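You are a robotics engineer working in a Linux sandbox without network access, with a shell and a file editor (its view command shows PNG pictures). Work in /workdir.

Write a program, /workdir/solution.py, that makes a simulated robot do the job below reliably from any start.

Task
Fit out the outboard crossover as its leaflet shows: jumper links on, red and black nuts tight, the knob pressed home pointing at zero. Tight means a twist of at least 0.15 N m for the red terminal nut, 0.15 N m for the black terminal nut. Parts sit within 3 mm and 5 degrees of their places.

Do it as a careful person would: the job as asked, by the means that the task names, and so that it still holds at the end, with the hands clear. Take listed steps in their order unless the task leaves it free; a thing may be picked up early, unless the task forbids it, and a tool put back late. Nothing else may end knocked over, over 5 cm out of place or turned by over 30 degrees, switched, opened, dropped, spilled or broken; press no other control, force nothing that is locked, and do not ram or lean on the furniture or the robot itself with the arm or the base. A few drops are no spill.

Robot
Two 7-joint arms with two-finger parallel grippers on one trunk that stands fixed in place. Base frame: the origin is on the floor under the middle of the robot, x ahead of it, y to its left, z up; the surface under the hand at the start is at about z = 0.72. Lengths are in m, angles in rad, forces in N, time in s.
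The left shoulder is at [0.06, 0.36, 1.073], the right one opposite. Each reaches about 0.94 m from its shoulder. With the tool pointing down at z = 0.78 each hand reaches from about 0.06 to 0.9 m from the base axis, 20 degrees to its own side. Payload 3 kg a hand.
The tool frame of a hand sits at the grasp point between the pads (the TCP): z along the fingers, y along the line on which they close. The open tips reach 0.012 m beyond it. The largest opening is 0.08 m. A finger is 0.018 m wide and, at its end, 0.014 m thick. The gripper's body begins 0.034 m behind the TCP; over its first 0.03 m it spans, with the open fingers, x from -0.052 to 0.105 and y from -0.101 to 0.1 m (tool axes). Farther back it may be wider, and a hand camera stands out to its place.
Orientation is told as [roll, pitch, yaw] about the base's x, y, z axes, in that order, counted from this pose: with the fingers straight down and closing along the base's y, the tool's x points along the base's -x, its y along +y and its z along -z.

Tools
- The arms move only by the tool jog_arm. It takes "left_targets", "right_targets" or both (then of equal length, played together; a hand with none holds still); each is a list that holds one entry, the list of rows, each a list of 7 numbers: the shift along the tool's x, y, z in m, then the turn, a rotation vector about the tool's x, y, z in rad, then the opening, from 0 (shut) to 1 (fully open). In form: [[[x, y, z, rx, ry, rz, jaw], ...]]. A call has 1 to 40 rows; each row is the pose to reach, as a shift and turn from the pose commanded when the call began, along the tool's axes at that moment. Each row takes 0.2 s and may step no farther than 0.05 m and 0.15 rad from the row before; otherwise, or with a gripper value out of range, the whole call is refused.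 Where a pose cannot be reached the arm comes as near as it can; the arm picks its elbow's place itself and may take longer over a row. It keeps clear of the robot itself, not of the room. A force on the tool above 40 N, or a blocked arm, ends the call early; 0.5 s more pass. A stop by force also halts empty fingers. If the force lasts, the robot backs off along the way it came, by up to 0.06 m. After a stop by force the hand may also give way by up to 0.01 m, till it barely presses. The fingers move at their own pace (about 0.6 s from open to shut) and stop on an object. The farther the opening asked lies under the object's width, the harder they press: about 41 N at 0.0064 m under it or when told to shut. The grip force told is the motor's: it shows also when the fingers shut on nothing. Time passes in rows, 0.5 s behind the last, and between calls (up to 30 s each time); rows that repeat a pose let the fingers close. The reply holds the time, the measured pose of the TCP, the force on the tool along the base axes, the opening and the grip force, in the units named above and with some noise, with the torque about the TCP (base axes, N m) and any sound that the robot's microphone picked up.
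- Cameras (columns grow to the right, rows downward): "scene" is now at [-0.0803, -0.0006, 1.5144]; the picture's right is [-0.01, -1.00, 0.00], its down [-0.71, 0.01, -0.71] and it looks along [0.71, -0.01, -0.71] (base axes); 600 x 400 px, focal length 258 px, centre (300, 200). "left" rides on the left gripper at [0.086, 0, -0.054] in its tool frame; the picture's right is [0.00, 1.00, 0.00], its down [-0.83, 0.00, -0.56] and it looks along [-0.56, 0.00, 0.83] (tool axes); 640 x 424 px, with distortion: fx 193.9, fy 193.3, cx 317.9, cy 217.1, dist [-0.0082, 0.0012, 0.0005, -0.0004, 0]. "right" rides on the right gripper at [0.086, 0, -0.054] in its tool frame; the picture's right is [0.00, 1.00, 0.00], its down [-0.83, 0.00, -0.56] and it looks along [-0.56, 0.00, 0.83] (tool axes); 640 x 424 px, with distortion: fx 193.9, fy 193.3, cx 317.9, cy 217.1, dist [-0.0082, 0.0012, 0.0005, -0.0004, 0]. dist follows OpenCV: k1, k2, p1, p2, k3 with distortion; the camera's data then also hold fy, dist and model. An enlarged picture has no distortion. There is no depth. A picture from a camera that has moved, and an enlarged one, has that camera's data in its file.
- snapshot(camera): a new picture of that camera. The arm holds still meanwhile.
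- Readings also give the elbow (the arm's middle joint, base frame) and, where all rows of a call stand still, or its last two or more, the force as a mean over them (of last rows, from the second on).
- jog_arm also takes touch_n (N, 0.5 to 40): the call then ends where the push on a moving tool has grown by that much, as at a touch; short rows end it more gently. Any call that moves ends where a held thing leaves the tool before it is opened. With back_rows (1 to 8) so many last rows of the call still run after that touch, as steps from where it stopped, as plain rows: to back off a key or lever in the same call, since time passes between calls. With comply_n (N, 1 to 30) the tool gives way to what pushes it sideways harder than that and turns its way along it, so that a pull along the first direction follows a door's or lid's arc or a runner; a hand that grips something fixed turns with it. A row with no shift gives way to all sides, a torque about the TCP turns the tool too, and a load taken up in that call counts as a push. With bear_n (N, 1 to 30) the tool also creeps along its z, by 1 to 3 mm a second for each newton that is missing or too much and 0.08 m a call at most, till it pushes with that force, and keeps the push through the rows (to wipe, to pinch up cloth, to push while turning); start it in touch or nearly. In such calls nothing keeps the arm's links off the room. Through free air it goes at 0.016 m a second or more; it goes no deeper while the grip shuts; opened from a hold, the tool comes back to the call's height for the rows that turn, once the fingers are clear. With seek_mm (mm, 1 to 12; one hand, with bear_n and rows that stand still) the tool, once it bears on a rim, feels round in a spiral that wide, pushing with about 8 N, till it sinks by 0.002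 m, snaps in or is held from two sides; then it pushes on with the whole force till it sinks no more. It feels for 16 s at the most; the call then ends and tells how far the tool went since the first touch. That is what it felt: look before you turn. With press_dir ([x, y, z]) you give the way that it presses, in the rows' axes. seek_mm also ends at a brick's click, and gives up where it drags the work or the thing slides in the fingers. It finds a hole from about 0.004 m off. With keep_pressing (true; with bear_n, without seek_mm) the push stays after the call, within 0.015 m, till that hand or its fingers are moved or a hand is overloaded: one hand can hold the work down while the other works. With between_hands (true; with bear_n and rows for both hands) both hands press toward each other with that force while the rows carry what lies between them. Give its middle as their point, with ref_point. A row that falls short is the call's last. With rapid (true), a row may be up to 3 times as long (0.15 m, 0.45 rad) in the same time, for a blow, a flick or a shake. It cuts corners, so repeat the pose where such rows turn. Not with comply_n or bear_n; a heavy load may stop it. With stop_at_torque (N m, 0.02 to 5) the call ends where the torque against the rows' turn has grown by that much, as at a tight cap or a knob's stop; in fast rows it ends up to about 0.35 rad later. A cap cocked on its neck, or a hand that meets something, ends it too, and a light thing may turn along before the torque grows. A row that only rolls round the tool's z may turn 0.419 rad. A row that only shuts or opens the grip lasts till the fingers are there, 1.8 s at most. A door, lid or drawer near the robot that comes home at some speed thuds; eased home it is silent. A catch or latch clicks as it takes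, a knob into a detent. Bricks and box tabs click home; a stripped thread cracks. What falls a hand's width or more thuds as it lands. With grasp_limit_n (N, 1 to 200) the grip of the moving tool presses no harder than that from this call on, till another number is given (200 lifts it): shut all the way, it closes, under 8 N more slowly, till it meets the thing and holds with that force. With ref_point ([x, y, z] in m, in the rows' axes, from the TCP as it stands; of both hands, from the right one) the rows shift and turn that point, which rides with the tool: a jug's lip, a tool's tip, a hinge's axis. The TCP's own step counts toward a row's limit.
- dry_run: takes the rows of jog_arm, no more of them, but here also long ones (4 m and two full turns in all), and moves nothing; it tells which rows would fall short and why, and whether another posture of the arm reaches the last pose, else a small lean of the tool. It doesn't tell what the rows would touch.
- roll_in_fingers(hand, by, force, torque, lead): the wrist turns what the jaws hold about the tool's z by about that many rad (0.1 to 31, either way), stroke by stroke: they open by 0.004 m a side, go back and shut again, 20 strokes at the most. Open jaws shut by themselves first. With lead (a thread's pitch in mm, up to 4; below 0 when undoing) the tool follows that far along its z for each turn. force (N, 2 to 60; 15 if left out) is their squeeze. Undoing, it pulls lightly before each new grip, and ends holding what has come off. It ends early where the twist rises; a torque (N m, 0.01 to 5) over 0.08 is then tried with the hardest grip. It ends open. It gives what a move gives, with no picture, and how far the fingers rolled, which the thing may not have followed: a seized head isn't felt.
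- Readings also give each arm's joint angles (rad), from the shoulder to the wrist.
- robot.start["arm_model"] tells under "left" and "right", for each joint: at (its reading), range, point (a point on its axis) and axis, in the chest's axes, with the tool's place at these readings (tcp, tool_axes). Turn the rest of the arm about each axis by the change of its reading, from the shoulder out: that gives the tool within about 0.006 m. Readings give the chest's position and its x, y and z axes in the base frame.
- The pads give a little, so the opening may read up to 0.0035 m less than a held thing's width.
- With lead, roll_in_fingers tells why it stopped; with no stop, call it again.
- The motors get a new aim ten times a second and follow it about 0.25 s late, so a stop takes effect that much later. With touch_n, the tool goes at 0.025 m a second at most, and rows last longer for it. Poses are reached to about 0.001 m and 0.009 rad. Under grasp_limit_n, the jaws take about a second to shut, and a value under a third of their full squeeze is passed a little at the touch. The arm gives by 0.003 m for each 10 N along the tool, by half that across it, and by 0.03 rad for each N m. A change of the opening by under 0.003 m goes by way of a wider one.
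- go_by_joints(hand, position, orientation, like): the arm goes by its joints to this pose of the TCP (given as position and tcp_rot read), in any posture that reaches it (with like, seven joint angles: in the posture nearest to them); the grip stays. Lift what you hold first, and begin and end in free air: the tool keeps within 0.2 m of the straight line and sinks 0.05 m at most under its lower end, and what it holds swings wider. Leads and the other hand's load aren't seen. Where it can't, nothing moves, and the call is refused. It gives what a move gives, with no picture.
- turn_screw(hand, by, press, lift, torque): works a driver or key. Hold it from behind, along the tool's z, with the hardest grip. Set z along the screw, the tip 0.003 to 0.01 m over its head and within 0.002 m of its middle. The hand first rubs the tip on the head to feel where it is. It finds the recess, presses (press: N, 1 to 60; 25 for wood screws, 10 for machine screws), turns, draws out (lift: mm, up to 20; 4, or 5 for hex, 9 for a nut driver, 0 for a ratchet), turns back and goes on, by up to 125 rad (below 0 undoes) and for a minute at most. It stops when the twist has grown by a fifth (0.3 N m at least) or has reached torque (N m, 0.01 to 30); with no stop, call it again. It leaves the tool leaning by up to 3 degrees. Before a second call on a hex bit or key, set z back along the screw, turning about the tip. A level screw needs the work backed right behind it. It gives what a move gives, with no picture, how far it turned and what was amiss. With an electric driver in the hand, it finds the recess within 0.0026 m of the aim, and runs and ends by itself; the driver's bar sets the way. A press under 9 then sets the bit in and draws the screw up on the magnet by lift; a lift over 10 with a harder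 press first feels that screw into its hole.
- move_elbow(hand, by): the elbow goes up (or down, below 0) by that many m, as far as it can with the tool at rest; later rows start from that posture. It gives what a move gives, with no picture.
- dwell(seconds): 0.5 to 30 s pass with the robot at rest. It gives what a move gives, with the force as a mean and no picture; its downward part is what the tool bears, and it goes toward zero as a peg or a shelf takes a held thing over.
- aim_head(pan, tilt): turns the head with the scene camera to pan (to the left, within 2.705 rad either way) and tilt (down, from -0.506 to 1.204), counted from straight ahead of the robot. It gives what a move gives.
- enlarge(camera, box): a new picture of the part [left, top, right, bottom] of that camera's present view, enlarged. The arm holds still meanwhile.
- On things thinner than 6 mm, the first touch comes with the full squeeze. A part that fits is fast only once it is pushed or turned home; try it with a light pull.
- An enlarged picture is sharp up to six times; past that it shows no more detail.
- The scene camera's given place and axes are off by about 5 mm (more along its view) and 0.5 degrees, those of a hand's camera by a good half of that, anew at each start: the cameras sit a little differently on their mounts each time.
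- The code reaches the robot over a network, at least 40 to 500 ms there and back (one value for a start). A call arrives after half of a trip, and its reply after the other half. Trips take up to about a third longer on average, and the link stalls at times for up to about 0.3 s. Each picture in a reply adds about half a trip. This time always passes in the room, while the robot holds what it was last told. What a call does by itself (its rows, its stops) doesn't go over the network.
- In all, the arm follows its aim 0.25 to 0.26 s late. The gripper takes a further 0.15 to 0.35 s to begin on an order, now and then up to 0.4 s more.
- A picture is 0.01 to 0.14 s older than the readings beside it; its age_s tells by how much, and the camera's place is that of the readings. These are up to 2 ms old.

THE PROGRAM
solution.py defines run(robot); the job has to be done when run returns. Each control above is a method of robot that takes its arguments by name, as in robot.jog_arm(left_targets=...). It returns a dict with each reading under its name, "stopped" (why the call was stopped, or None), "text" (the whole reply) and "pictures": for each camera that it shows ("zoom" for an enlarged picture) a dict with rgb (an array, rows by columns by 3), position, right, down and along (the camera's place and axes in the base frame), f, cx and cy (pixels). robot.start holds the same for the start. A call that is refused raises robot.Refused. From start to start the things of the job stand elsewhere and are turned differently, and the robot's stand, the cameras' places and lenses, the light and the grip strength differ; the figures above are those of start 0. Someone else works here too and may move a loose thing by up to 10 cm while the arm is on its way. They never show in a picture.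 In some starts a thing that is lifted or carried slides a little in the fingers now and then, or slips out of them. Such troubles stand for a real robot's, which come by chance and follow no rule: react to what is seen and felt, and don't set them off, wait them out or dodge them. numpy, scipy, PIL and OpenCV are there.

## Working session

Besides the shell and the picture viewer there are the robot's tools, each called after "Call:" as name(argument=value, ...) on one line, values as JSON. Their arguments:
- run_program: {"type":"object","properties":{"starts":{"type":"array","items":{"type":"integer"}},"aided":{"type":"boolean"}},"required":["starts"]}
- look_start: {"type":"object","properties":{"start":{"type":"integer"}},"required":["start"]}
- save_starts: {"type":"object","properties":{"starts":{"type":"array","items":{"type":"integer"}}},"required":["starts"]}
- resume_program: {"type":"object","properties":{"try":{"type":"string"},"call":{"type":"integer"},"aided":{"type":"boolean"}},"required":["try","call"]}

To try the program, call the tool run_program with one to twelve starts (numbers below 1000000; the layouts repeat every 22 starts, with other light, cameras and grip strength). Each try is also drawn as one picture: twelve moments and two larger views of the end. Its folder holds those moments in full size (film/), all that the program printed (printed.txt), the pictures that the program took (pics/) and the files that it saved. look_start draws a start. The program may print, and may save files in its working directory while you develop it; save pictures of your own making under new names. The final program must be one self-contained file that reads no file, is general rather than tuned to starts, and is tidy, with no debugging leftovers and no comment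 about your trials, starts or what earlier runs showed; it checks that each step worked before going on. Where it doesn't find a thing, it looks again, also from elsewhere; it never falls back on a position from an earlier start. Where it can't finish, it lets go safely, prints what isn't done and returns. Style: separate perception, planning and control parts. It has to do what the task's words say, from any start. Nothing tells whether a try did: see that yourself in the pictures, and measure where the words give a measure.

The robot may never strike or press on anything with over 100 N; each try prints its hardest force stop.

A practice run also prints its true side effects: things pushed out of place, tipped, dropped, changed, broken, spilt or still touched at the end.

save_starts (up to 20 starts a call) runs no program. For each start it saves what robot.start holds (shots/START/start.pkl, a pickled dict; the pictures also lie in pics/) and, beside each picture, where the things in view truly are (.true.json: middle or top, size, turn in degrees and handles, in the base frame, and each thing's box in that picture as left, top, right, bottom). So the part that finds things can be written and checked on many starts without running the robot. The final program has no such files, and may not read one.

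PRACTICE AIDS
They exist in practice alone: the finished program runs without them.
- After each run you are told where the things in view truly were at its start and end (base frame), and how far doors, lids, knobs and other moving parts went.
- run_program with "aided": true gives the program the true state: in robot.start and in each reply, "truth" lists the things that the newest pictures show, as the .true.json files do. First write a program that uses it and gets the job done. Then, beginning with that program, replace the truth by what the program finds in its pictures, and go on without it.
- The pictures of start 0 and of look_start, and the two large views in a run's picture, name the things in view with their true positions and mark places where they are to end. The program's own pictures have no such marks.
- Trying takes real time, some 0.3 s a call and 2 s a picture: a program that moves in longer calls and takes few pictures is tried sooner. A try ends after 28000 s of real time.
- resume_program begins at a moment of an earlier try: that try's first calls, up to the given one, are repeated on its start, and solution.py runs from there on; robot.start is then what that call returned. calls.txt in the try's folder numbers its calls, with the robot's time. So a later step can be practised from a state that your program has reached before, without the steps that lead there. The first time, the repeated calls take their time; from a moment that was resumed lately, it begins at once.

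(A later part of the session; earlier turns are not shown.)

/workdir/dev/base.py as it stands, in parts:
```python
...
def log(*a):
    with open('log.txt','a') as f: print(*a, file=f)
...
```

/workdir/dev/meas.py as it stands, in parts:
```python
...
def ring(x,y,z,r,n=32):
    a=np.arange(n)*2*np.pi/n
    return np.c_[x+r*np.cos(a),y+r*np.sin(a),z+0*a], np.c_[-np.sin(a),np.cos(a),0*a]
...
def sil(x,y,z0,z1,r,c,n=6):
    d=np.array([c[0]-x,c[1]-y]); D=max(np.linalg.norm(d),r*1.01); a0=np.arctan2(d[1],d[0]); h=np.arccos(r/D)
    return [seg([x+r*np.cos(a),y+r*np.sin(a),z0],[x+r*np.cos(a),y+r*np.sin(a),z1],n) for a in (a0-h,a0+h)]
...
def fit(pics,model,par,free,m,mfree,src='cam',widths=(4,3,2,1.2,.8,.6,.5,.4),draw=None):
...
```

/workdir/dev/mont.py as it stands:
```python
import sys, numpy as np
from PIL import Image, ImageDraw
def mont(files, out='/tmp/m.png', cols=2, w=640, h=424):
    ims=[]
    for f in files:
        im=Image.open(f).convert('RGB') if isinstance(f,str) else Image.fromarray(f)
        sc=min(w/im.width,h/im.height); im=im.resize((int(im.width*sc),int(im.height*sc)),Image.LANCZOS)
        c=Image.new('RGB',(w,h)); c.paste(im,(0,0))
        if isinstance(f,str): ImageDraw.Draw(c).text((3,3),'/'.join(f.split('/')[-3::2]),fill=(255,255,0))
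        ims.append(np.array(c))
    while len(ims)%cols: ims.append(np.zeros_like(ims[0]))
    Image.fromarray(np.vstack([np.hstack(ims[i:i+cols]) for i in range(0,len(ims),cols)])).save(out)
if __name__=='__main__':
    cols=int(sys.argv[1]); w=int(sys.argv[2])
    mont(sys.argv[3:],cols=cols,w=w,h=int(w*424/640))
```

View /tmp/m.png

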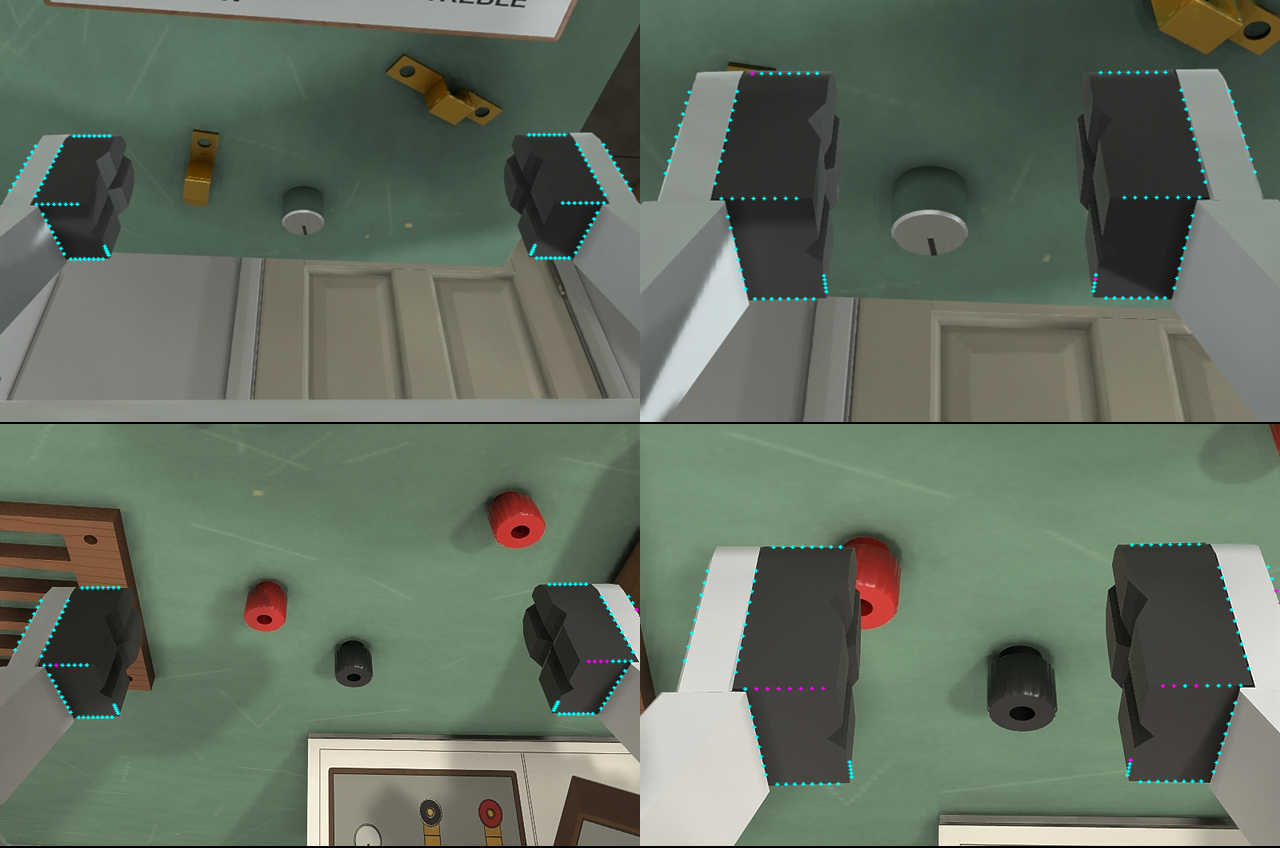

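```bash
cd /workdir/dev; cat > meas5.py <<'EOF'
from meas import *
from mont import mont
import json
R0=np.diag([-1.,1,-1])
for s in range(0,20,2):
    st=pickle.load(open(f'../shots/{s}/start.pkl','rb')); o=[]
    for h in ('left',):
        p=st['pictures'][h]; R=Rot.from_euler('xyz',st[h+'_tcp_rot']).as_matrix()@R0
        o+=[R.T@(p['position']-st[h+'_position']),R.T@p['along'],p['f'],p['cx'],p['cy'],p['rgb'].shape,p['dist'][0]]
    sc=st['pictures']['scene']; print(s,*o,sc['f'],sc['position'],sc['rgb'].shape)
L=pickle.load(open('../runs/004_start2/log.pkl','rb'))
def nut(q,c):
    E=[ring(0,0,q['h'],q['rh'],32),ring(0,0,q['h'],q['rt'],48),ring(0,0,q['hn'],q['rb'],48),ring(0,0,0,q['rn'],48)]+sil(0,0,q['hn']+.001,q['h']-.001,q['r'],c,10)
    return E,[(0,0,q['hn'],q['h']-.001,q['rb']),(0,0,-.001,q['hn'],q['rn'])],[]
p=dict(x=.630,y=-.236,z=.72,yaw=0,h=.02,rh=.0044,rt=.0112,r=.0119,rb=.0116,hn=.004,rn=.0087)
mr=np.array([-3.2,-3,2.8,0,0,5,0])*1e-3
L6=pickle.load(open('../runs/006_start2/log.pkl','rb')); pics=L[30:33]+[l for l in L6 if l['side']=='right'][:1]
p,mr,i3=fit(pics,nut,p,['x','y'],mr,[0,1,2],widths=(2,1.5,1))
p,mr,i3=fit(pics,nut,p,['x','y','rh','rt','r','rb','hn','rn'],mr,[0,1,2,3,4],widths=(1,.7,.5,.4))
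# leaflet: project a trial board
p={k:np.array(v) for k,v in json.load(open('../runs/003_start0/pics/018_zoom.json')).items() if k!='model'}
from PIL import Image
im=np.array(Image.open('../runs/003_start0/pics/018_zoom.png').convert('RGB'))
def hit(u,v,z):
    d=p['along']+p['right']*(u-p['cx'])/p['f']+p['down']*(v-p['cy'])/p['f']; return p['position']+d*(z-p['position'][2])/d[2]
print('bottom',hit(46,10,.72),hit(460,129,.72),'top',hit(29,296,.985),hit(374,362,.985))
mont(i3[1:],cols=3,w=480,h=318)
EOF
python3 meas5.py
```

```text
0 [ 0.086   0.0008 -0.0539] [-0.5605 -0.0002  0.8283] 193.9 317.9 217.1 (424, 640, 3) -0.0082 258.2 [-0.0803 -0.0006  1.5144] (400, 600, 3)
2 [ 0.0857 -0.0003 -0.0539] [-0.5614 -0.0005  0.8276] 193.9 317.9 217.1 (424, 640, 3) -0.0082 310.6 [-0.08    0.0032  1.5149] (400, 600, 3)
4 [ 0.0854 -0.0005 -0.054 ] [-0.5625  0.0015  0.8268] 193.9 317.9 217.1 (424, 640, 3) -0.0082 245.7 [-0.08   -0.0048  1.515 ] (400, 600, 3)
6 [ 0.0855  0.0009 -0.0536] [-0.5626 -0.0003  0.8267] 193.9 317.9 217.1 (424, 640, 3) -0.0082 255.4 [-0.079  -0.004   1.5168] (400, 600, 3)
8 [ 0.0871 -0.0002 -0.0539] [-0.5635 -0.0013  0.8261] 193.9 317.9 217.1 (424, 640, 3) -0.0082 230.2 [-0.0817 -0.0104  1.513 ] (400, 600, 3)
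10 [ 0.0876 -0.0007 -0.0531] [-0.5622  0.0001  0.8271] 193.9 317.9 217.1 (424, 640, 3) -0.0082 284.2 [-0.0844 -0.017   1.5105] (400, 600, 3)
12 [ 0.0856 -0.0002 -0.054 ] [-0.5627 -0.0001  0.8266] 193.9 317.9 217.1 (424, 640, 3) -0.0082 245.3 [-0.0792 -0.0017  1.5163] (400, 600, 3)
14 [ 0.0852 -0.0003 -0.0535] [-0.5622 -0.0017  0.827 ] 193.9 317.9 217.1 (424, 640, 3) -0.0082 238.8 [-0.0797  0.0004  1.5155] (400, 600, 3)
16 [ 0.0855 -0.001  -0.0537] [-0.5619  0.      0.8272] 193.9 317.9 217.1 (424, 640, 3) -0.0082 257.2 [-0.0801  0.0005  1.5146] (400, 600, 3)
18 [ 0.0873 -0.0001 -0.0537] [-0.5629  0.0006  0.8265] 193.9 317.9 217.1 (424, 640, 3) -0.0082 234.1 [-0.0801 -0.0001  1.5148] (400, 600, 3)
median res mm [0.14 0.13 0.16 0.16]
{'x': 629.68, 'y': -235.63, 'z': 720.0, 'yaw': 0.0, 'h': 20.0, 'rh': 4.4, 'rt': 11.2, 'r': 11.9, 'rb': 11.6, 'hn': 4.0, 'rn': 8.7} mount [-3.6387 -3.2092  2.6293  0.      0.      5.      0.    ]
median res mm [0.07 0.06 0.04 0.04]
{'x': 629.7, 'y': -235.62, 'z': 720.0, 'yaw': 0.0, 'h': 20.0, 'rh': 4.33, 'rt': 10.99, 'r': 11.86, 'rb': 11.67, 'hn': 5.71, 'rn': 7.87} mount [-3.6711 -2.97    2.9907  0.9362  0.4523  5.      0.    ]
bottom [ 0.9289 -0.1826  0.72  ] [1.0305 0.2348 0.72  ] top [ 1.0804 -0.2202  0.985 ] [1.1773 0.2002 0.985 ]
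```

View /tmp/m.png

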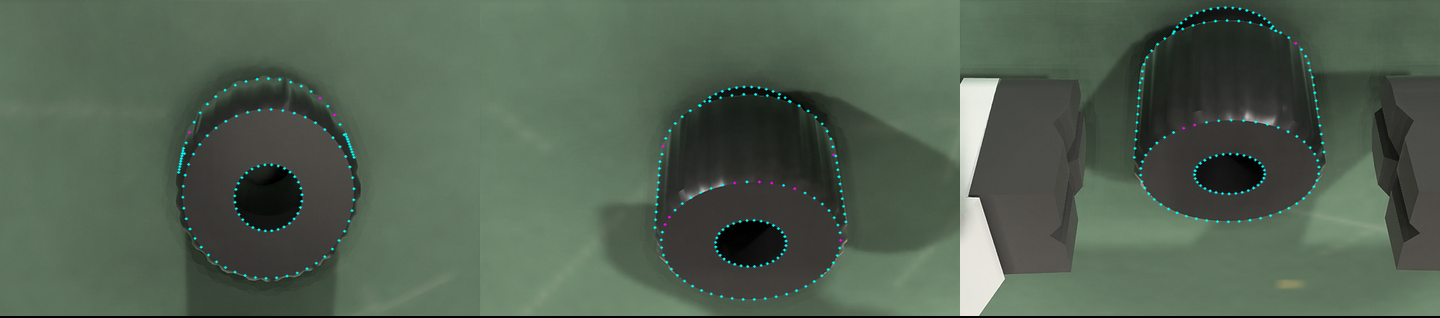

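```bash
cd /workdir; ls; ls dev runs shots shots/0 shots/0/pics; cat dev/base.py; cat dev/meas.py; cat dev/mont.py
```

```text
dev
pics
runs
shots
solution.py
start0
dev:
base.py
e1.py
e2.py
e3.py
e4.py
e5.py
e6.py
e7.py
e8.py
e9.py
meas.py
meas2.py
meas3.py
meas4.py
meas5.py
mont.py
show.sh

runs:
002_start0
003_start0
004_start2
005_start2
006_start2
007_start2
008_start2
009_start2
010_start2
011_start18
011_start2

shots:
0
1
10
11
12
13
14
15
16
17
18
19
2
3
4
5
6
7
8
9

shots/0:
pics
start.pkl

shots/0/pics:
000_left.json
000_left.png
000_left.true.json
000_right.json
000_right.png
000_right.true.json
000_scene.json
000_scene.png
000_scene.true.json
import numpy as np, time, pickle
from scipy.spatial.transform import Rotation as Rot
R0 = np.diag([-1., 1., -1.])
def rpy2R(r): return Rot.from_euler('xyz', r).as_matrix() @ R0
def down(yaw, tilt=0., az=0.):
    ax = np.array([np.sin(az), -np.cos(az), 0.])
    return Rot.from_rotvec(ax*tilt).as_matrix() @ Rot.from_euler('z', yaw).as_matrix() @ R0
class A:
    def __init__(s, robot, side):
        s.r, s.side = robot, side
        s.upd(robot.start); s.jaw = min(1, s.gap/0.08)
    def upd(s, r):
        s.last = r
        s.p = np.array(r[s.side+'_position']); s.R = rpy2R(r[s.side+'_tcp_rot']); s.gap = r[s.side+'_finger_gap']
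        s.F = np.array(r[s.side+'_contact_force']); s.T = np.array(r[s.side+'_ft_torque']); s.q = np.array(r[s.side+'_joint angles'])
        return r
    def rows(s, p, R, jaw, step=0.04, rstep=0.14):
        d = s.R.T @ (np.array(p) - s.p); w = Rot.from_matrix(s.R.T @ R).as_rotvec()
        n = int(max(1, np.ceil(np.linalg.norm(d)/step), np.ceil(np.linalg.norm(w)/rstep)))
        return [[*map(float, d*k/n), *map(float, w*k/n), jaw] for k in range(1, n+1)]
    def jog(s, rows, **kw):
        return s.upd(s.r.jog_arm(**{s.side+'_targets': [rows]}, **kw))
    def go(s, p, R=None, jaw=None, step=0.04, hold=0, **kw):
        if jaw is not None: s.jaw = jaw
        rows = s.rows(p, s.R if R is None else R, s.jaw, step)
        r = s.jog(rows + [rows[-1]]*hold, **kw)
        s.say('go %s' % np.round(p, 4))
        return r
    def settle(s, p, R, n=3):
        for k in range(n):
            if np.linalg.norm(s.p-p)<0.0004 and np.linalg.norm(Rot.from_matrix(s.R.T@R).as_rotvec())<0.005: break
            s.go(p,R,hold=2)
    def grip(s, jaw, **kw):
        s.jaw = jaw
        r = s.jog([[0,0,0,0,0,0,jaw]], **kw); s.say('grip'); return r
    def say(s, w):
        r = s.last
        extra = [l for l in r['text'].split('\n') if not l.startswith(('left_', 'right_', 'chest', 'head', 'time'))]
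        extra = [e for e in extra if 'joints allow' not in e and 'stops so far' not in e]
        log(f"{r['time']:.1f} {s.side} {w} -> p {s.p} rpy {r[s.side+'_tcp_rot']} F {s.F} T {s.T} gap {s.gap} g {r[s.side+'_grasp_force']} stop {r['stopped']} {extra}")
LOG=[]
def look(robot, arm, P, half, tag=''):
    """Enlarged picture around world point P."""
    Rt, pt = arm.R, arm.p
    c0 = dict(f=194,cx=320,cy=212)
    pos = pt + Rt @ np.array([0.086,0,-0.054]); ax = Rt @ np.array([[0,1,0],[-.828,0,-.5606],[-.5606,0,.828]]).T
    d = ax.T @ (np.array(P)-pos)
    u = c0['cx']+c0['f']*d[0]/d[2]; v = c0['cy']+c0['f']*d[1]/d[2]; w = max(53, c0['f']*half/d[2]); h=w*424/640
    u=np.clip(u,w,640-w); v=np.clip(v,h,424-h)
    r = arm.upd(robot.enlarge(camera=arm.side, box=[int(u-w), int(v-h), int(u+w), int(v+h)])) if False else robot.enlarge(camera=arm.side, box=[int(u-w), int(v-h), int(u+w), int(v+h)])
    pic = dict(r['pictures']['zoom']); pic['tag']=tag; pic['side']=arm.side; pic['tp']=arm.p; pic['tR']=arm.R
    LOG.append(pic); return pic
def save(): pickle.dump(LOG, open('log.pkl','wb'))

def log(*a):
    with open('log.txt','a') as f: print(*a, file=f)
np.set_printoptions(precision=4,suppress=True,linewidth=200)
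import pickle, numpy as np, sys, cv2
from scipy.spatial.transform import Rotation as Rot
from scipy.optimize import least_squares
from scipy.ndimage import map_coordinates
np.set_printoptions(precision=4,suppress=True,linewidth=150)
def feat(rgb):
    x=cv2.GaussianBlur(rgb.astype('f4'),(0,0),0.8)+12
    l=np.log(x); return np.stack([l.mean(2)*0.7, (l[...,0]-l[...,1])*1.2, ((l[...,0]+l[...,1])/2-l[...,2])*1.0],-1)
def ring(x,y,z,r,n=32):
    a=np.arange(n)*2*np.pi/n
    return np.c_[x+r*np.cos(a),y+r*np.sin(a),z+0*a], np.c_[-np.sin(a),np.cos(a),0*a]
def seg(a,b,n):
    a,b=np.array(a,float),np.array(b,float); t=(np.arange(n)+.5)[:,None]/n
    return a+(b-a)*t, np.tile((b-a)/np.linalg.norm(b-a),(n,1))
def sil(x,y,z0,z1,r,c,n=6):
    d=np.array([c[0]-x,c[1]-y]); D=max(np.linalg.norm(d),r*1.01); a0=np.arctan2(d[1],d[0]); h=np.arccos(r/D)
    return [seg([x+r*np.cos(a),y+r*np.sin(a),z0],[x+r*np.cos(a),y+r*np.sin(a),z1],n) for a in (a0-h,a0+h)]
def hidden(P,c,cyls,boxes=()):
    D=c-P; D/=np.linalg.norm(D,axis=1)[:,None]
    Q=P[:,None]+D[:,None]*np.arange(0.0006,0.05,0.0006)[None,:,None]; h=np.zeros(len(P),bool)
    for x,y,z0,z1,r in cyls: h|=((np.hypot(Q[...,0]-x,Q[...,1]-y)<r-1e-4)&(Q[...,2]>z0)&(Q[...,2]<z1-1e-4)).any(1)
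    for lo,hi in boxes: h|=((Q>np.array(lo)+5e-5)&(Q<np.array(hi)-5e-5)).all(2).any(1)
    return h
def cam(p,m,src):
    C=np.array([p['right'],p['down'],p['along']]).T; o=p['position']
    if src=='tcp':
        C=p['tR']@np.array([[0,1,0],[-.828,0,-.5606],[-.5606,0,.828]]).T; o=p['tp']+p['tR']@[0.086,0,-0.054]
    U,_,V=np.linalg.svd(C); C=U@V
    return o+C@m[:3], C@Rot.from_rotvec(m[3:6]).as_matrix(), p['f']*(1+m[6])
def proj(p,cm,P):
    o,C,f=cm; d=(P-o)@C; return np.c_[p['cx']-.5+f*d[:,0]/d[:,2],p['cy']-.5+f*d[:,1]/d[:,2]], d[:,2]
def fit(pics,model,par,free,m,mfree,src='cam',widths=(4,3,2,1.2,.8,.6,.5,.4),draw=None):
    F=[feat(p['rgb']) for p in pics]; m=m.copy(); par=dict(par)
    def world(par,cm):
        R=Rot.from_euler('z',par['yaw']).as_matrix(); t=np.array([par['x'],par['y'],par['z']]); c=R.T@(cm[0]-t)
        E,cy,bx=model(par,c); P=np.vstack([e[0] for e in E]); T=np.vstack([e[1] for e in E])
        return P@R.T+t,T@R.T,(P,c,cy,bx)
    for w in widths:
        obs=[]
        for p,f in zip(pics,F):
            cm=cam(p,m,src); P,T,hv=world(par,cm); uv,d=proj(p,cm,P); t=proj(p,cm,P+T*1e-4)[0]-uv; t/=np.linalg.norm(t,axis=1)[:,None]; n=np.c_[-t[:,1],t[:,0]]
            ok=~hidden(*hv)&(uv[:,0]>5)&(uv[:,0]<634)&(uv[:,1]>5)&(uv[:,1]<416)
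            W=np.maximum(w*1e-3*cm[2]/d,2.); s=np.linspace(-1,1,41)[None]*W[:,None]
            def S(o):
                q=uv[:,None]+n[:,None]*(s+o)[...,None]
                return sum(np.stack([map_coordinates(f[...,k],[q[...,1]+j*t[:,1,None],q[...,0]+j*t[:,0,None]],order=1,mode='nearest') for k in range(3)],-1) for j in(-1.5,0,1.5))/3
            g=np.linalg.norm(S(.7)-S(-.7),axis=2); k=np.argmax(g*np.exp(-.5*(s/W[:,None])**2),1); ok&=(k>0)&(k<40); i=np.arange(len(k))
            k=np.clip(k,1,39)
            for _ in range(4): k=np.clip(k+(g[i,k+1]>g[i,k]).astype(int)-(g[i,k-1]>g[i,k]),1,39)
            ok&=g[i,k]>0.03
            obs.append((ok,uv+n*s[i,k][:,None],n,d/cm[2]*1e3))
        x0=np.r_[[par[k] for k in free],m[mfree]]
        def unpack(x):
            q=dict(par); q.update(zip(free,x)); mm=m.copy(); mm[mfree]=x[len(free):]; return q,mm
        def res(x,split=False):
            q,mm=unpack(x); out=[]
            for p,(ok,tg,n,sc) in zip(pics,obs):
                cm=cam(p,mm,src); uv,_=proj(p,cm,world(q,cm)[0]); out.append((((uv-tg)*n).sum(1)*sc)[ok])
            return out if split else np.r_[np.concatenate(out),(x-x0)*30]
        r=least_squares(res,x0,loss='cauchy',f_scale=w/4,x_scale=1e-3,max_nfev=8); par,m=unpack(r.x)
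    print('median res mm',np.array([np.median(abs(a)) for a in res(r.x,True)]).round(2))
    print({k:round(float(v)*1000,2) for k,v in par.items()},'mount',m*1000)
    ims=[]
    for p,(ok,tg,n,sc) in zip(pics,obs):
        im=p['rgb'].copy(); cm=cam(p,m,src); P,T,hv=world(par,cm); uv,_=proj(p,cm,P)
        for a,o in zip(uv[~hidden(*hv)],ok[~hidden(*hv)]): cv2.circle(im,(int(a[0]*16),int(a[1]*16)),20,(0,255,255) if o else (255,0,255),-1,cv2.LINE_AA,4)
        ims.append(im)
    return par,m,ims
def box(q,c):
    E=[];cy=[]; hx,hy=q['hx'],q['hy']
    cs=[[-hx,-hy,0],[hx,-hy,0],[hx,hy,0],[-hx,hy,0]]
    E+=[seg(cs[i],cs[(i+1)%4],24) for i in range(4)]
    for x in (q['xr'],q['xb']):
        for y in (q['yh'],q['yl']):
            E+=[ring(x,y,0,q['ri']),ring(x,y,q['hi'],q['ri']),ring(x,y,q['hs'],q['rs']),ring(x,y,q['hp'],q['rt'],12)]+sil(x,y,q['hs']+.006,q['hp']-.002,q['rp'],c)
            cy+=[(x,y,-.001,q['hi'],q['ri']),(x,y,0,q['hs'],q['rs']),(x,y,0,q['hp']-.001,q['rp'])]
    E+=[ring(q['xs'],q['ys'],q['hk'],q['rkt'],12)]+sil(q['xs'],q['ys'],.008,q['hk']-.002,q['rk'],c)
    return E,cy,[]
if __name__=='__main__':
    from mont import mont
    L=pickle.load(open('../runs/004_start2/log.pkl','rb'))
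    par=dict(x=.707,y=.041,z=.771,yaw=np.radians(179),hx=.098,hy=.063,xr=-.07,xb=-.006,yh=.03,yl=-.03,ri=.011,hi=.005,rs=.008,hs=.0065,hp=.026,rt=.003,rp=.004,xs=.062,ys=0,hk=.02,rkt=.0023,rk=.003)
    pics=[L[i] for i in range(0,24,3)]
    par,m,ims=fit(pics,box,par,['x','y','z','yaw'],np.zeros(7),[0,1,2],widths=(5,4,3,2))
    par,m,ims=fit(L[:24],box,par,list(par),m,[0,1,2,3,4,5],widths=(2.5,1.5,1,.7,.5))
    pickle.dump((par,m),open('/tmp/boxfit.pkl','wb'))
    fit(L[:24],box,par,['x','y','z','yaw'],m,[0,1,2,3,4,5,6],widths=(.7,.5))
    fit(L[:24],box,par,['x','y','z','yaw'],m,[0,1,2,3,4,5],src='tcp',widths=(1,.7,.5))
    mont([ims[i] for i in (1,7,8,2)])
import sys, numpy as np
from PIL import Image, ImageDraw
def mont(files, out='/tmp/m.png', cols=2, w=640, h=424):
    ims=[]
    for f in files:
        im=Image.open(f).convert('RGB') if isinstance(f,str) else Image.fromarray(f)
        sc=min(w/im.width,h/im.height); im=im.resize((int(im.width*sc),int(im.height*sc)),Image.LANCZOS)
        c=Image.new('RGB',(w,h)); c.paste(im,(0,0))
        if isinstance(f,str): ImageDraw.Draw(c).text((3,3),'/'.join(f.split('/')[-3::2]),fill=(255,255,0))
        ims.append(np.array(c))
    while len(ims)%cols: ims.append(np.zeros_like(ims[0]))
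    Image.fromarray(np.vstack([np.hstack(ims[i:i+cols]) for i in range(0,len(ims),cols)])).save(out)
if __name__=='__main__':
    cols=int(sys.argv[1]); w=int(sys.argv[2])
    mont(sys.argv[3:],cols=cols,w=w,h=int(w*424/640))
```

```bash
cd /workdir; cat shots/0/pics/*scene*.true.json | head -150; cat dev/meas5.py
```

```text
{"time_s": 0.0, "things": [{"name": "outboard crossover", "centre": [0.811, 0.126, 0.759], "size": [0.2, 0.132, 0.079], "yaw": -70.0, "tilt": 0, "foot_top_z": [0.72, 0.799], "box": [246, 163, 297, 199]}, {"name": "jumper link", "centre": [0.621, 0.168, 0.728], "size": [0.016, 0.076, 0.016], "yaw": -125.0, "tilt": 0, "foot_top_z": [0.72, 0.736], "box": [251, 209, 265, 223]}, {"name": "jumper link", "centre": [0.799, 0.29, 0.728], "size": [0.016, 0.076, 0.016], "yaw": 100.0, "tilt": 0, "foot_top_z": [0.72, 0.736], "box": [234, 181, 238, 193]}, {"name": "red terminal nut", "centre": [0.686, -0.155, 0.73], "size": [0.024, 0.024, 0.02], "yaw": 112.0, "tilt": 0, "foot_top_z": [0.72, 0.74], "box": [332, 199, 338, 206]}, {"name": "red terminal nut", "centre": [0.753, -0.029, 0.73], "size": [0.024, 0.024, 0.02], "yaw": 115.0, "tilt": 0, "foot_top_z": [0.72, 0.74]}, {"name": "black terminal nut", "centre": [0.809, -0.056, 0.73], "size": [0.024, 0.024, 0.02], "yaw": -109.0, "tilt": 0, "foot_top_z": [0.72, 0.74]}, {"name": "black terminal nut", "centre": [0.652, -0.076, 0.73], "size": [0.024, 0.024, 0.02], "yaw": 40.0, "tilt": 0, "foot_top_z": [0.72, 0.74], "box": [314, 205, 320, 212]}, {"name": "treble knob", "centre": [0.592, 0.248, 0.729], "size": [0.028, 0.028, 0.019], "yaw": 66.0, "tilt": 0, "foot_top_z": [0.72, 0.739], "box": [233, 216, 241, 224]}, {"name": "grille peg", "centre": [0.63, -0.407, 0.755], "size": [0.014, 0.014, 0.051], "yaw": -90.0, "tilt":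 0, "foot_top_z": [0.73, 0.781]}, {"name": "grille peg", "centre": [0.63, -0.449, 0.755], "size": [0.014, 0.014, 0.051], "yaw": -90.0, "tilt": 0, "foot_top_z": [0.73, 0.781]}, {"name": "grille peg", "centre": [0.63, -0.491, 0.755], "size": [0.014, 0.014, 0.051], "yaw": -90.0, "tilt": 0, "foot_top_z": [0.73, 0.781]}, {"name": "peg block", "centre": [0.63, -0.47, 0.73], "size": [0.17, 0.036, 0.02], "yaw": -90.0, "tilt": 0, "foot_top_z": [0.72, 0.74], "box": [391, 207, 436, 217]}, {"name": "slatted grille", "centre": [0.8, -0.435, 0.725], "size": [0.28, 0.16, 0.01], "yaw": -90.0, "tilt": 0, "foot_top_z": [0.72, 0.73], "box": [360, 174, 430, 199]}, {"name": "grille peg", "centre": [0.63, -0.533, 0.755], "size": [0.014, 0.014, 0.051], "yaw": -90.0, "tilt": 0, "foot_top_z": [0.73, 0.781], "box": [427, 203, 433, 212]}]}from meas import *
from mont import mont
import json
R0=np.diag([-1.,1,-1])
for s in range(0,20,2):
    st=pickle.load(open(f'../shots/{s}/start.pkl','rb')); o=[]
    for h in ('left',):
        p=st['pictures'][h]; R=Rot.from_euler('xyz',st[h+'_tcp_rot']).as_matrix()@R0
        o+=[R.T@(p['position']-st[h+'_position']),R.T@p['along'],p['f'],p['cx'],p['cy'],p['rgb'].shape,p['dist'][0]]
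    sc=st['pictures']['scene']; print(s,*o,sc['f'],sc['position'],sc['rgb'].shape)
L=pickle.load(open('../runs/004_start2/log.pkl','rb'))
def nut(q,c):
    E=[ring(0,0,q['h'],q['rh'],32),ring(0,0,q['h'],q['rt'],48),ring(0,0,q['hn'],q['rb'],48),ring(0,0,0,q['rn'],48)]+sil(0,0,q['hn']+.001,q['h']-.001,q['r'],c,10)
    return E,[(0,0,q['hn'],q['h']-.001,q['rb']),(0,0,-.001,q['hn'],q['rn'])],[]
p=dict(x=.630,y=-.236,z=.72,yaw=0,h=.02,rh=.0044,rt=.0112,r=.0119,rb=.0116,hn=.004,rn=.0087)
mr=np.array([-3.2,-3,2.8,0,0,5,0])*1e-3
L6=pickle.load(open('../runs/006_start2/log.pkl','rb')); pics=L[30:33]+[l for l in L6 if l['side']=='right'][:1]
p,mr,i3=fit(pics,nut,p,['x','y'],mr,[0,1,2],widths=(2,1.5,1))
p,mr,i3=fit(pics,nut,p,['x','y','rh','rt','r','rb','hn','rn'],mr,[0,1,2,3,4],widths=(1,.7,.5,.4))
# leaflet: project a trial board
p={k:np.array(v) for k,v in json.load(open('../runs/003_start0/pics/018_zoom.json')).items() if k!='model'}
from PIL import Image
im=np.array(Image.open('../runs/003_start0/pics/018_zoom.png').convert('RGB'))
def hit(u,v,z):
    d=p['along']+p['right']*(u-p['cx'])/p['f']+p['down']*(v-p['cy'])/p['f']; return p['position']+d*(z-p['position'][2])/d[2]
print('bottom',hit(46,10,.72),hit(460,129,.72),'top',hit(29,296,.985),hit(374,362,.985))
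mont(i3[1:],cols=3,w=480,h=318)
```

```bash
cd /workdir; python3 dev/mont.py 3 600 shots/{0,3,7,10,13,18}/pics/000_scene.png; python3 - <<'E'
import json,glob,numpy as np
for s in range(20):
    seen={}
    for c in ('scene','left','right'):
        for t in json.load(open(f'shots/{s}/pics/000_{c}.true.json'))['things']:
            seen[(t['name'],tuple(t['centre']))]=t
    o=[]
    for (n,c),t in sorted(seen.items()):
        if any(k in n for k in ('crossover','link','nut','knob')) or 'leaflet' in n: o.append(f"{n.split()[0][:4]}({c[0]:.2f},{c[1]:.2f})"+(f"y{t['yaw']:.0f}" if 'cross' in n or 'leaf' in n else ''))
    print(s,' '.join(o))
E
```

```text
0 blac(0.65,-0.08) blac(0.81,-0.06) jump(0.62,0.17) jump(0.80,0.29) outb(0.81,0.13)y-70 red(0.69,-0.15) red(0.75,-0.03) treb(0.59,0.25)
1 blac(0.69,-0.17) blac(0.80,-0.14) jump(0.74,0.28) jump(0.75,0.18) outb(0.74,0.01)y175 red(0.73,-0.26) red(0.85,-0.12) treb(0.58,0.15)
2 blac(0.63,-0.24) blac(0.83,-0.16) jump(0.62,0.19) jump(0.77,0.27) outb(0.71,0.04)y179 red(0.70,-0.10) red(0.78,-0.22) treb(0.70,0.30)
3 blac(0.79,-0.19) blac(0.89,-0.06) jump(0.78,0.34) jump(0.79,0.23) outb(0.79,0.10)y178 red(0.72,-0.06) red(0.84,-0.22) treb(0.67,0.28)
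4 blac(0.70,-0.24) blac(0.82,-0.13) jump(0.74,0.22) jump(0.84,0.17) outb(0.78,0.01)y-163 red(0.61,-0.28) red(0.65,-0.13) treb(0.61,0.09)
5 blac(0.63,-0.25) blac(0.74,-0.09) jump(0.71,0.18) jump(0.86,0.24) outb(0.72,0.04)y-9 red(0.70,-0.17) red(0.85,-0.27) treb(0.63,0.26)
6 blac(0.72,-0.13) blac(0.75,-0.27) jump(0.80,0.29) jump(0.81,0.19) outb(0.79,0.03)y-92 red(0.67,-0.21) red(0.83,-0.12) treb(0.67,0.13)
7 blac(0.75,0.16) blac(0.77,-0.04) jump(0.37,-0.05) jump(0.40,0.21) leaf(0.58,0.38)y5 outb(0.56,0.09)y70 red(0.69,-0.05) red(0.87,0.19) treb(0.45,-0.12)
8 blac(0.70,-0.32) blac(0.77,-0.24) jump(0.65,0.20) jump(0.72,0.09) outb(0.78,-0.04)y-7 red(0.63,-0.26) red(0.68,-0.15) treb(0.64,0.14)
9 blac(0.60,-0.28) blac(0.72,-0.25) jump(0.63,0.17) jump(0.74,0.08) outb(0.77,-0.08)y164 red(0.66,-0.25) red(0.84,-0.28) treb(0.65,0.07)
10 blac(0.74,-0.11) blac(0.80,-0.36) jump(0.48,-0.00) jump(0.51,0.07) leaf(0.80,0.04)y-43 outb(0.59,-0.20)y-125 red(0.72,-0.29) red(0.79,-0.15) treb(0.47,-0.11)
11 blac(0.62,-0.11) blac(0.74,-0.32) jump(0.69,0.22) jump(0.84,0.07) outb(0.81,-0.05)y-14 red(0.62,-0.04) red(0.81,-0.21) treb(0.69,0.08)
12 blac(0.64,-0.10) blac(0.87,-0.12) jump(0.76,0.27) jump(0.86,0.28) outb(0.79,0.05)y114 red(0.73,-0.11) red(0.80,-0.17) treb(0.64,0.19)
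13 blac(0.74,-0.00) blac(0.76,0.12) jump(0.39,0.16) jump(0.40,-0.07) leaf(0.54,0.36)y3 outb(0.61,0.09)y-109 red(0.61,-0.09) red(0.84,0.10) treb(0.46,0.02)
14 blac(0.65,-0.20) blac(0.76,-0.16) jump(0.66,0.17) jump(0.81,0.23) outb(0.74,0.01)y158 red(0.81,-0.13) red(0.91,-0.20) treb(0.58,0.21)
15 blac(0.78,-0.12) blac(0.79,-0.18) jump(0.75,0.25) jump(0.84,0.15) outb(0.78,0.01)y174 red(0.65,-0.14) red(0.87,-0.25) treb(0.65,0.20)
16 blac(0.70,-0.24) blac(0.82,-0.15) jump(0.73,0.11) jump(0.75,0.23) outb(0.74,-0.02)y-178 red(0.60,-0.19) red(0.78,-0.24) treb(0.62,0.09)
17 blac(0.73,0.16) blac(0.84,0.06) jump(0.30,0.02) jump(0.39,0.03) leaf(0.53,0.35)y-15 outb(0.58,0.05)y-85 red(0.73,-0.05) red(0.77,0.01) treb(0.36,-0.10)
18 blac(0.71,-0.19) blac(0.78,-0.25) jump(0.68,0.17) jump(0.85,0.10) outb(0.71,-0.03)y-98 red(0.65,-0.20) red(0.80,-0.30) treb(0.60,0.20)
19 blac(0.64,-0.13) blac(0.85,-0.16) jump(0.63,0.21) jump(0.84,0.22) outb(0.76,0.05)y-169 red(0.73,-0.14) red(0.84,-0.26) treb(0.73,0.19)
```

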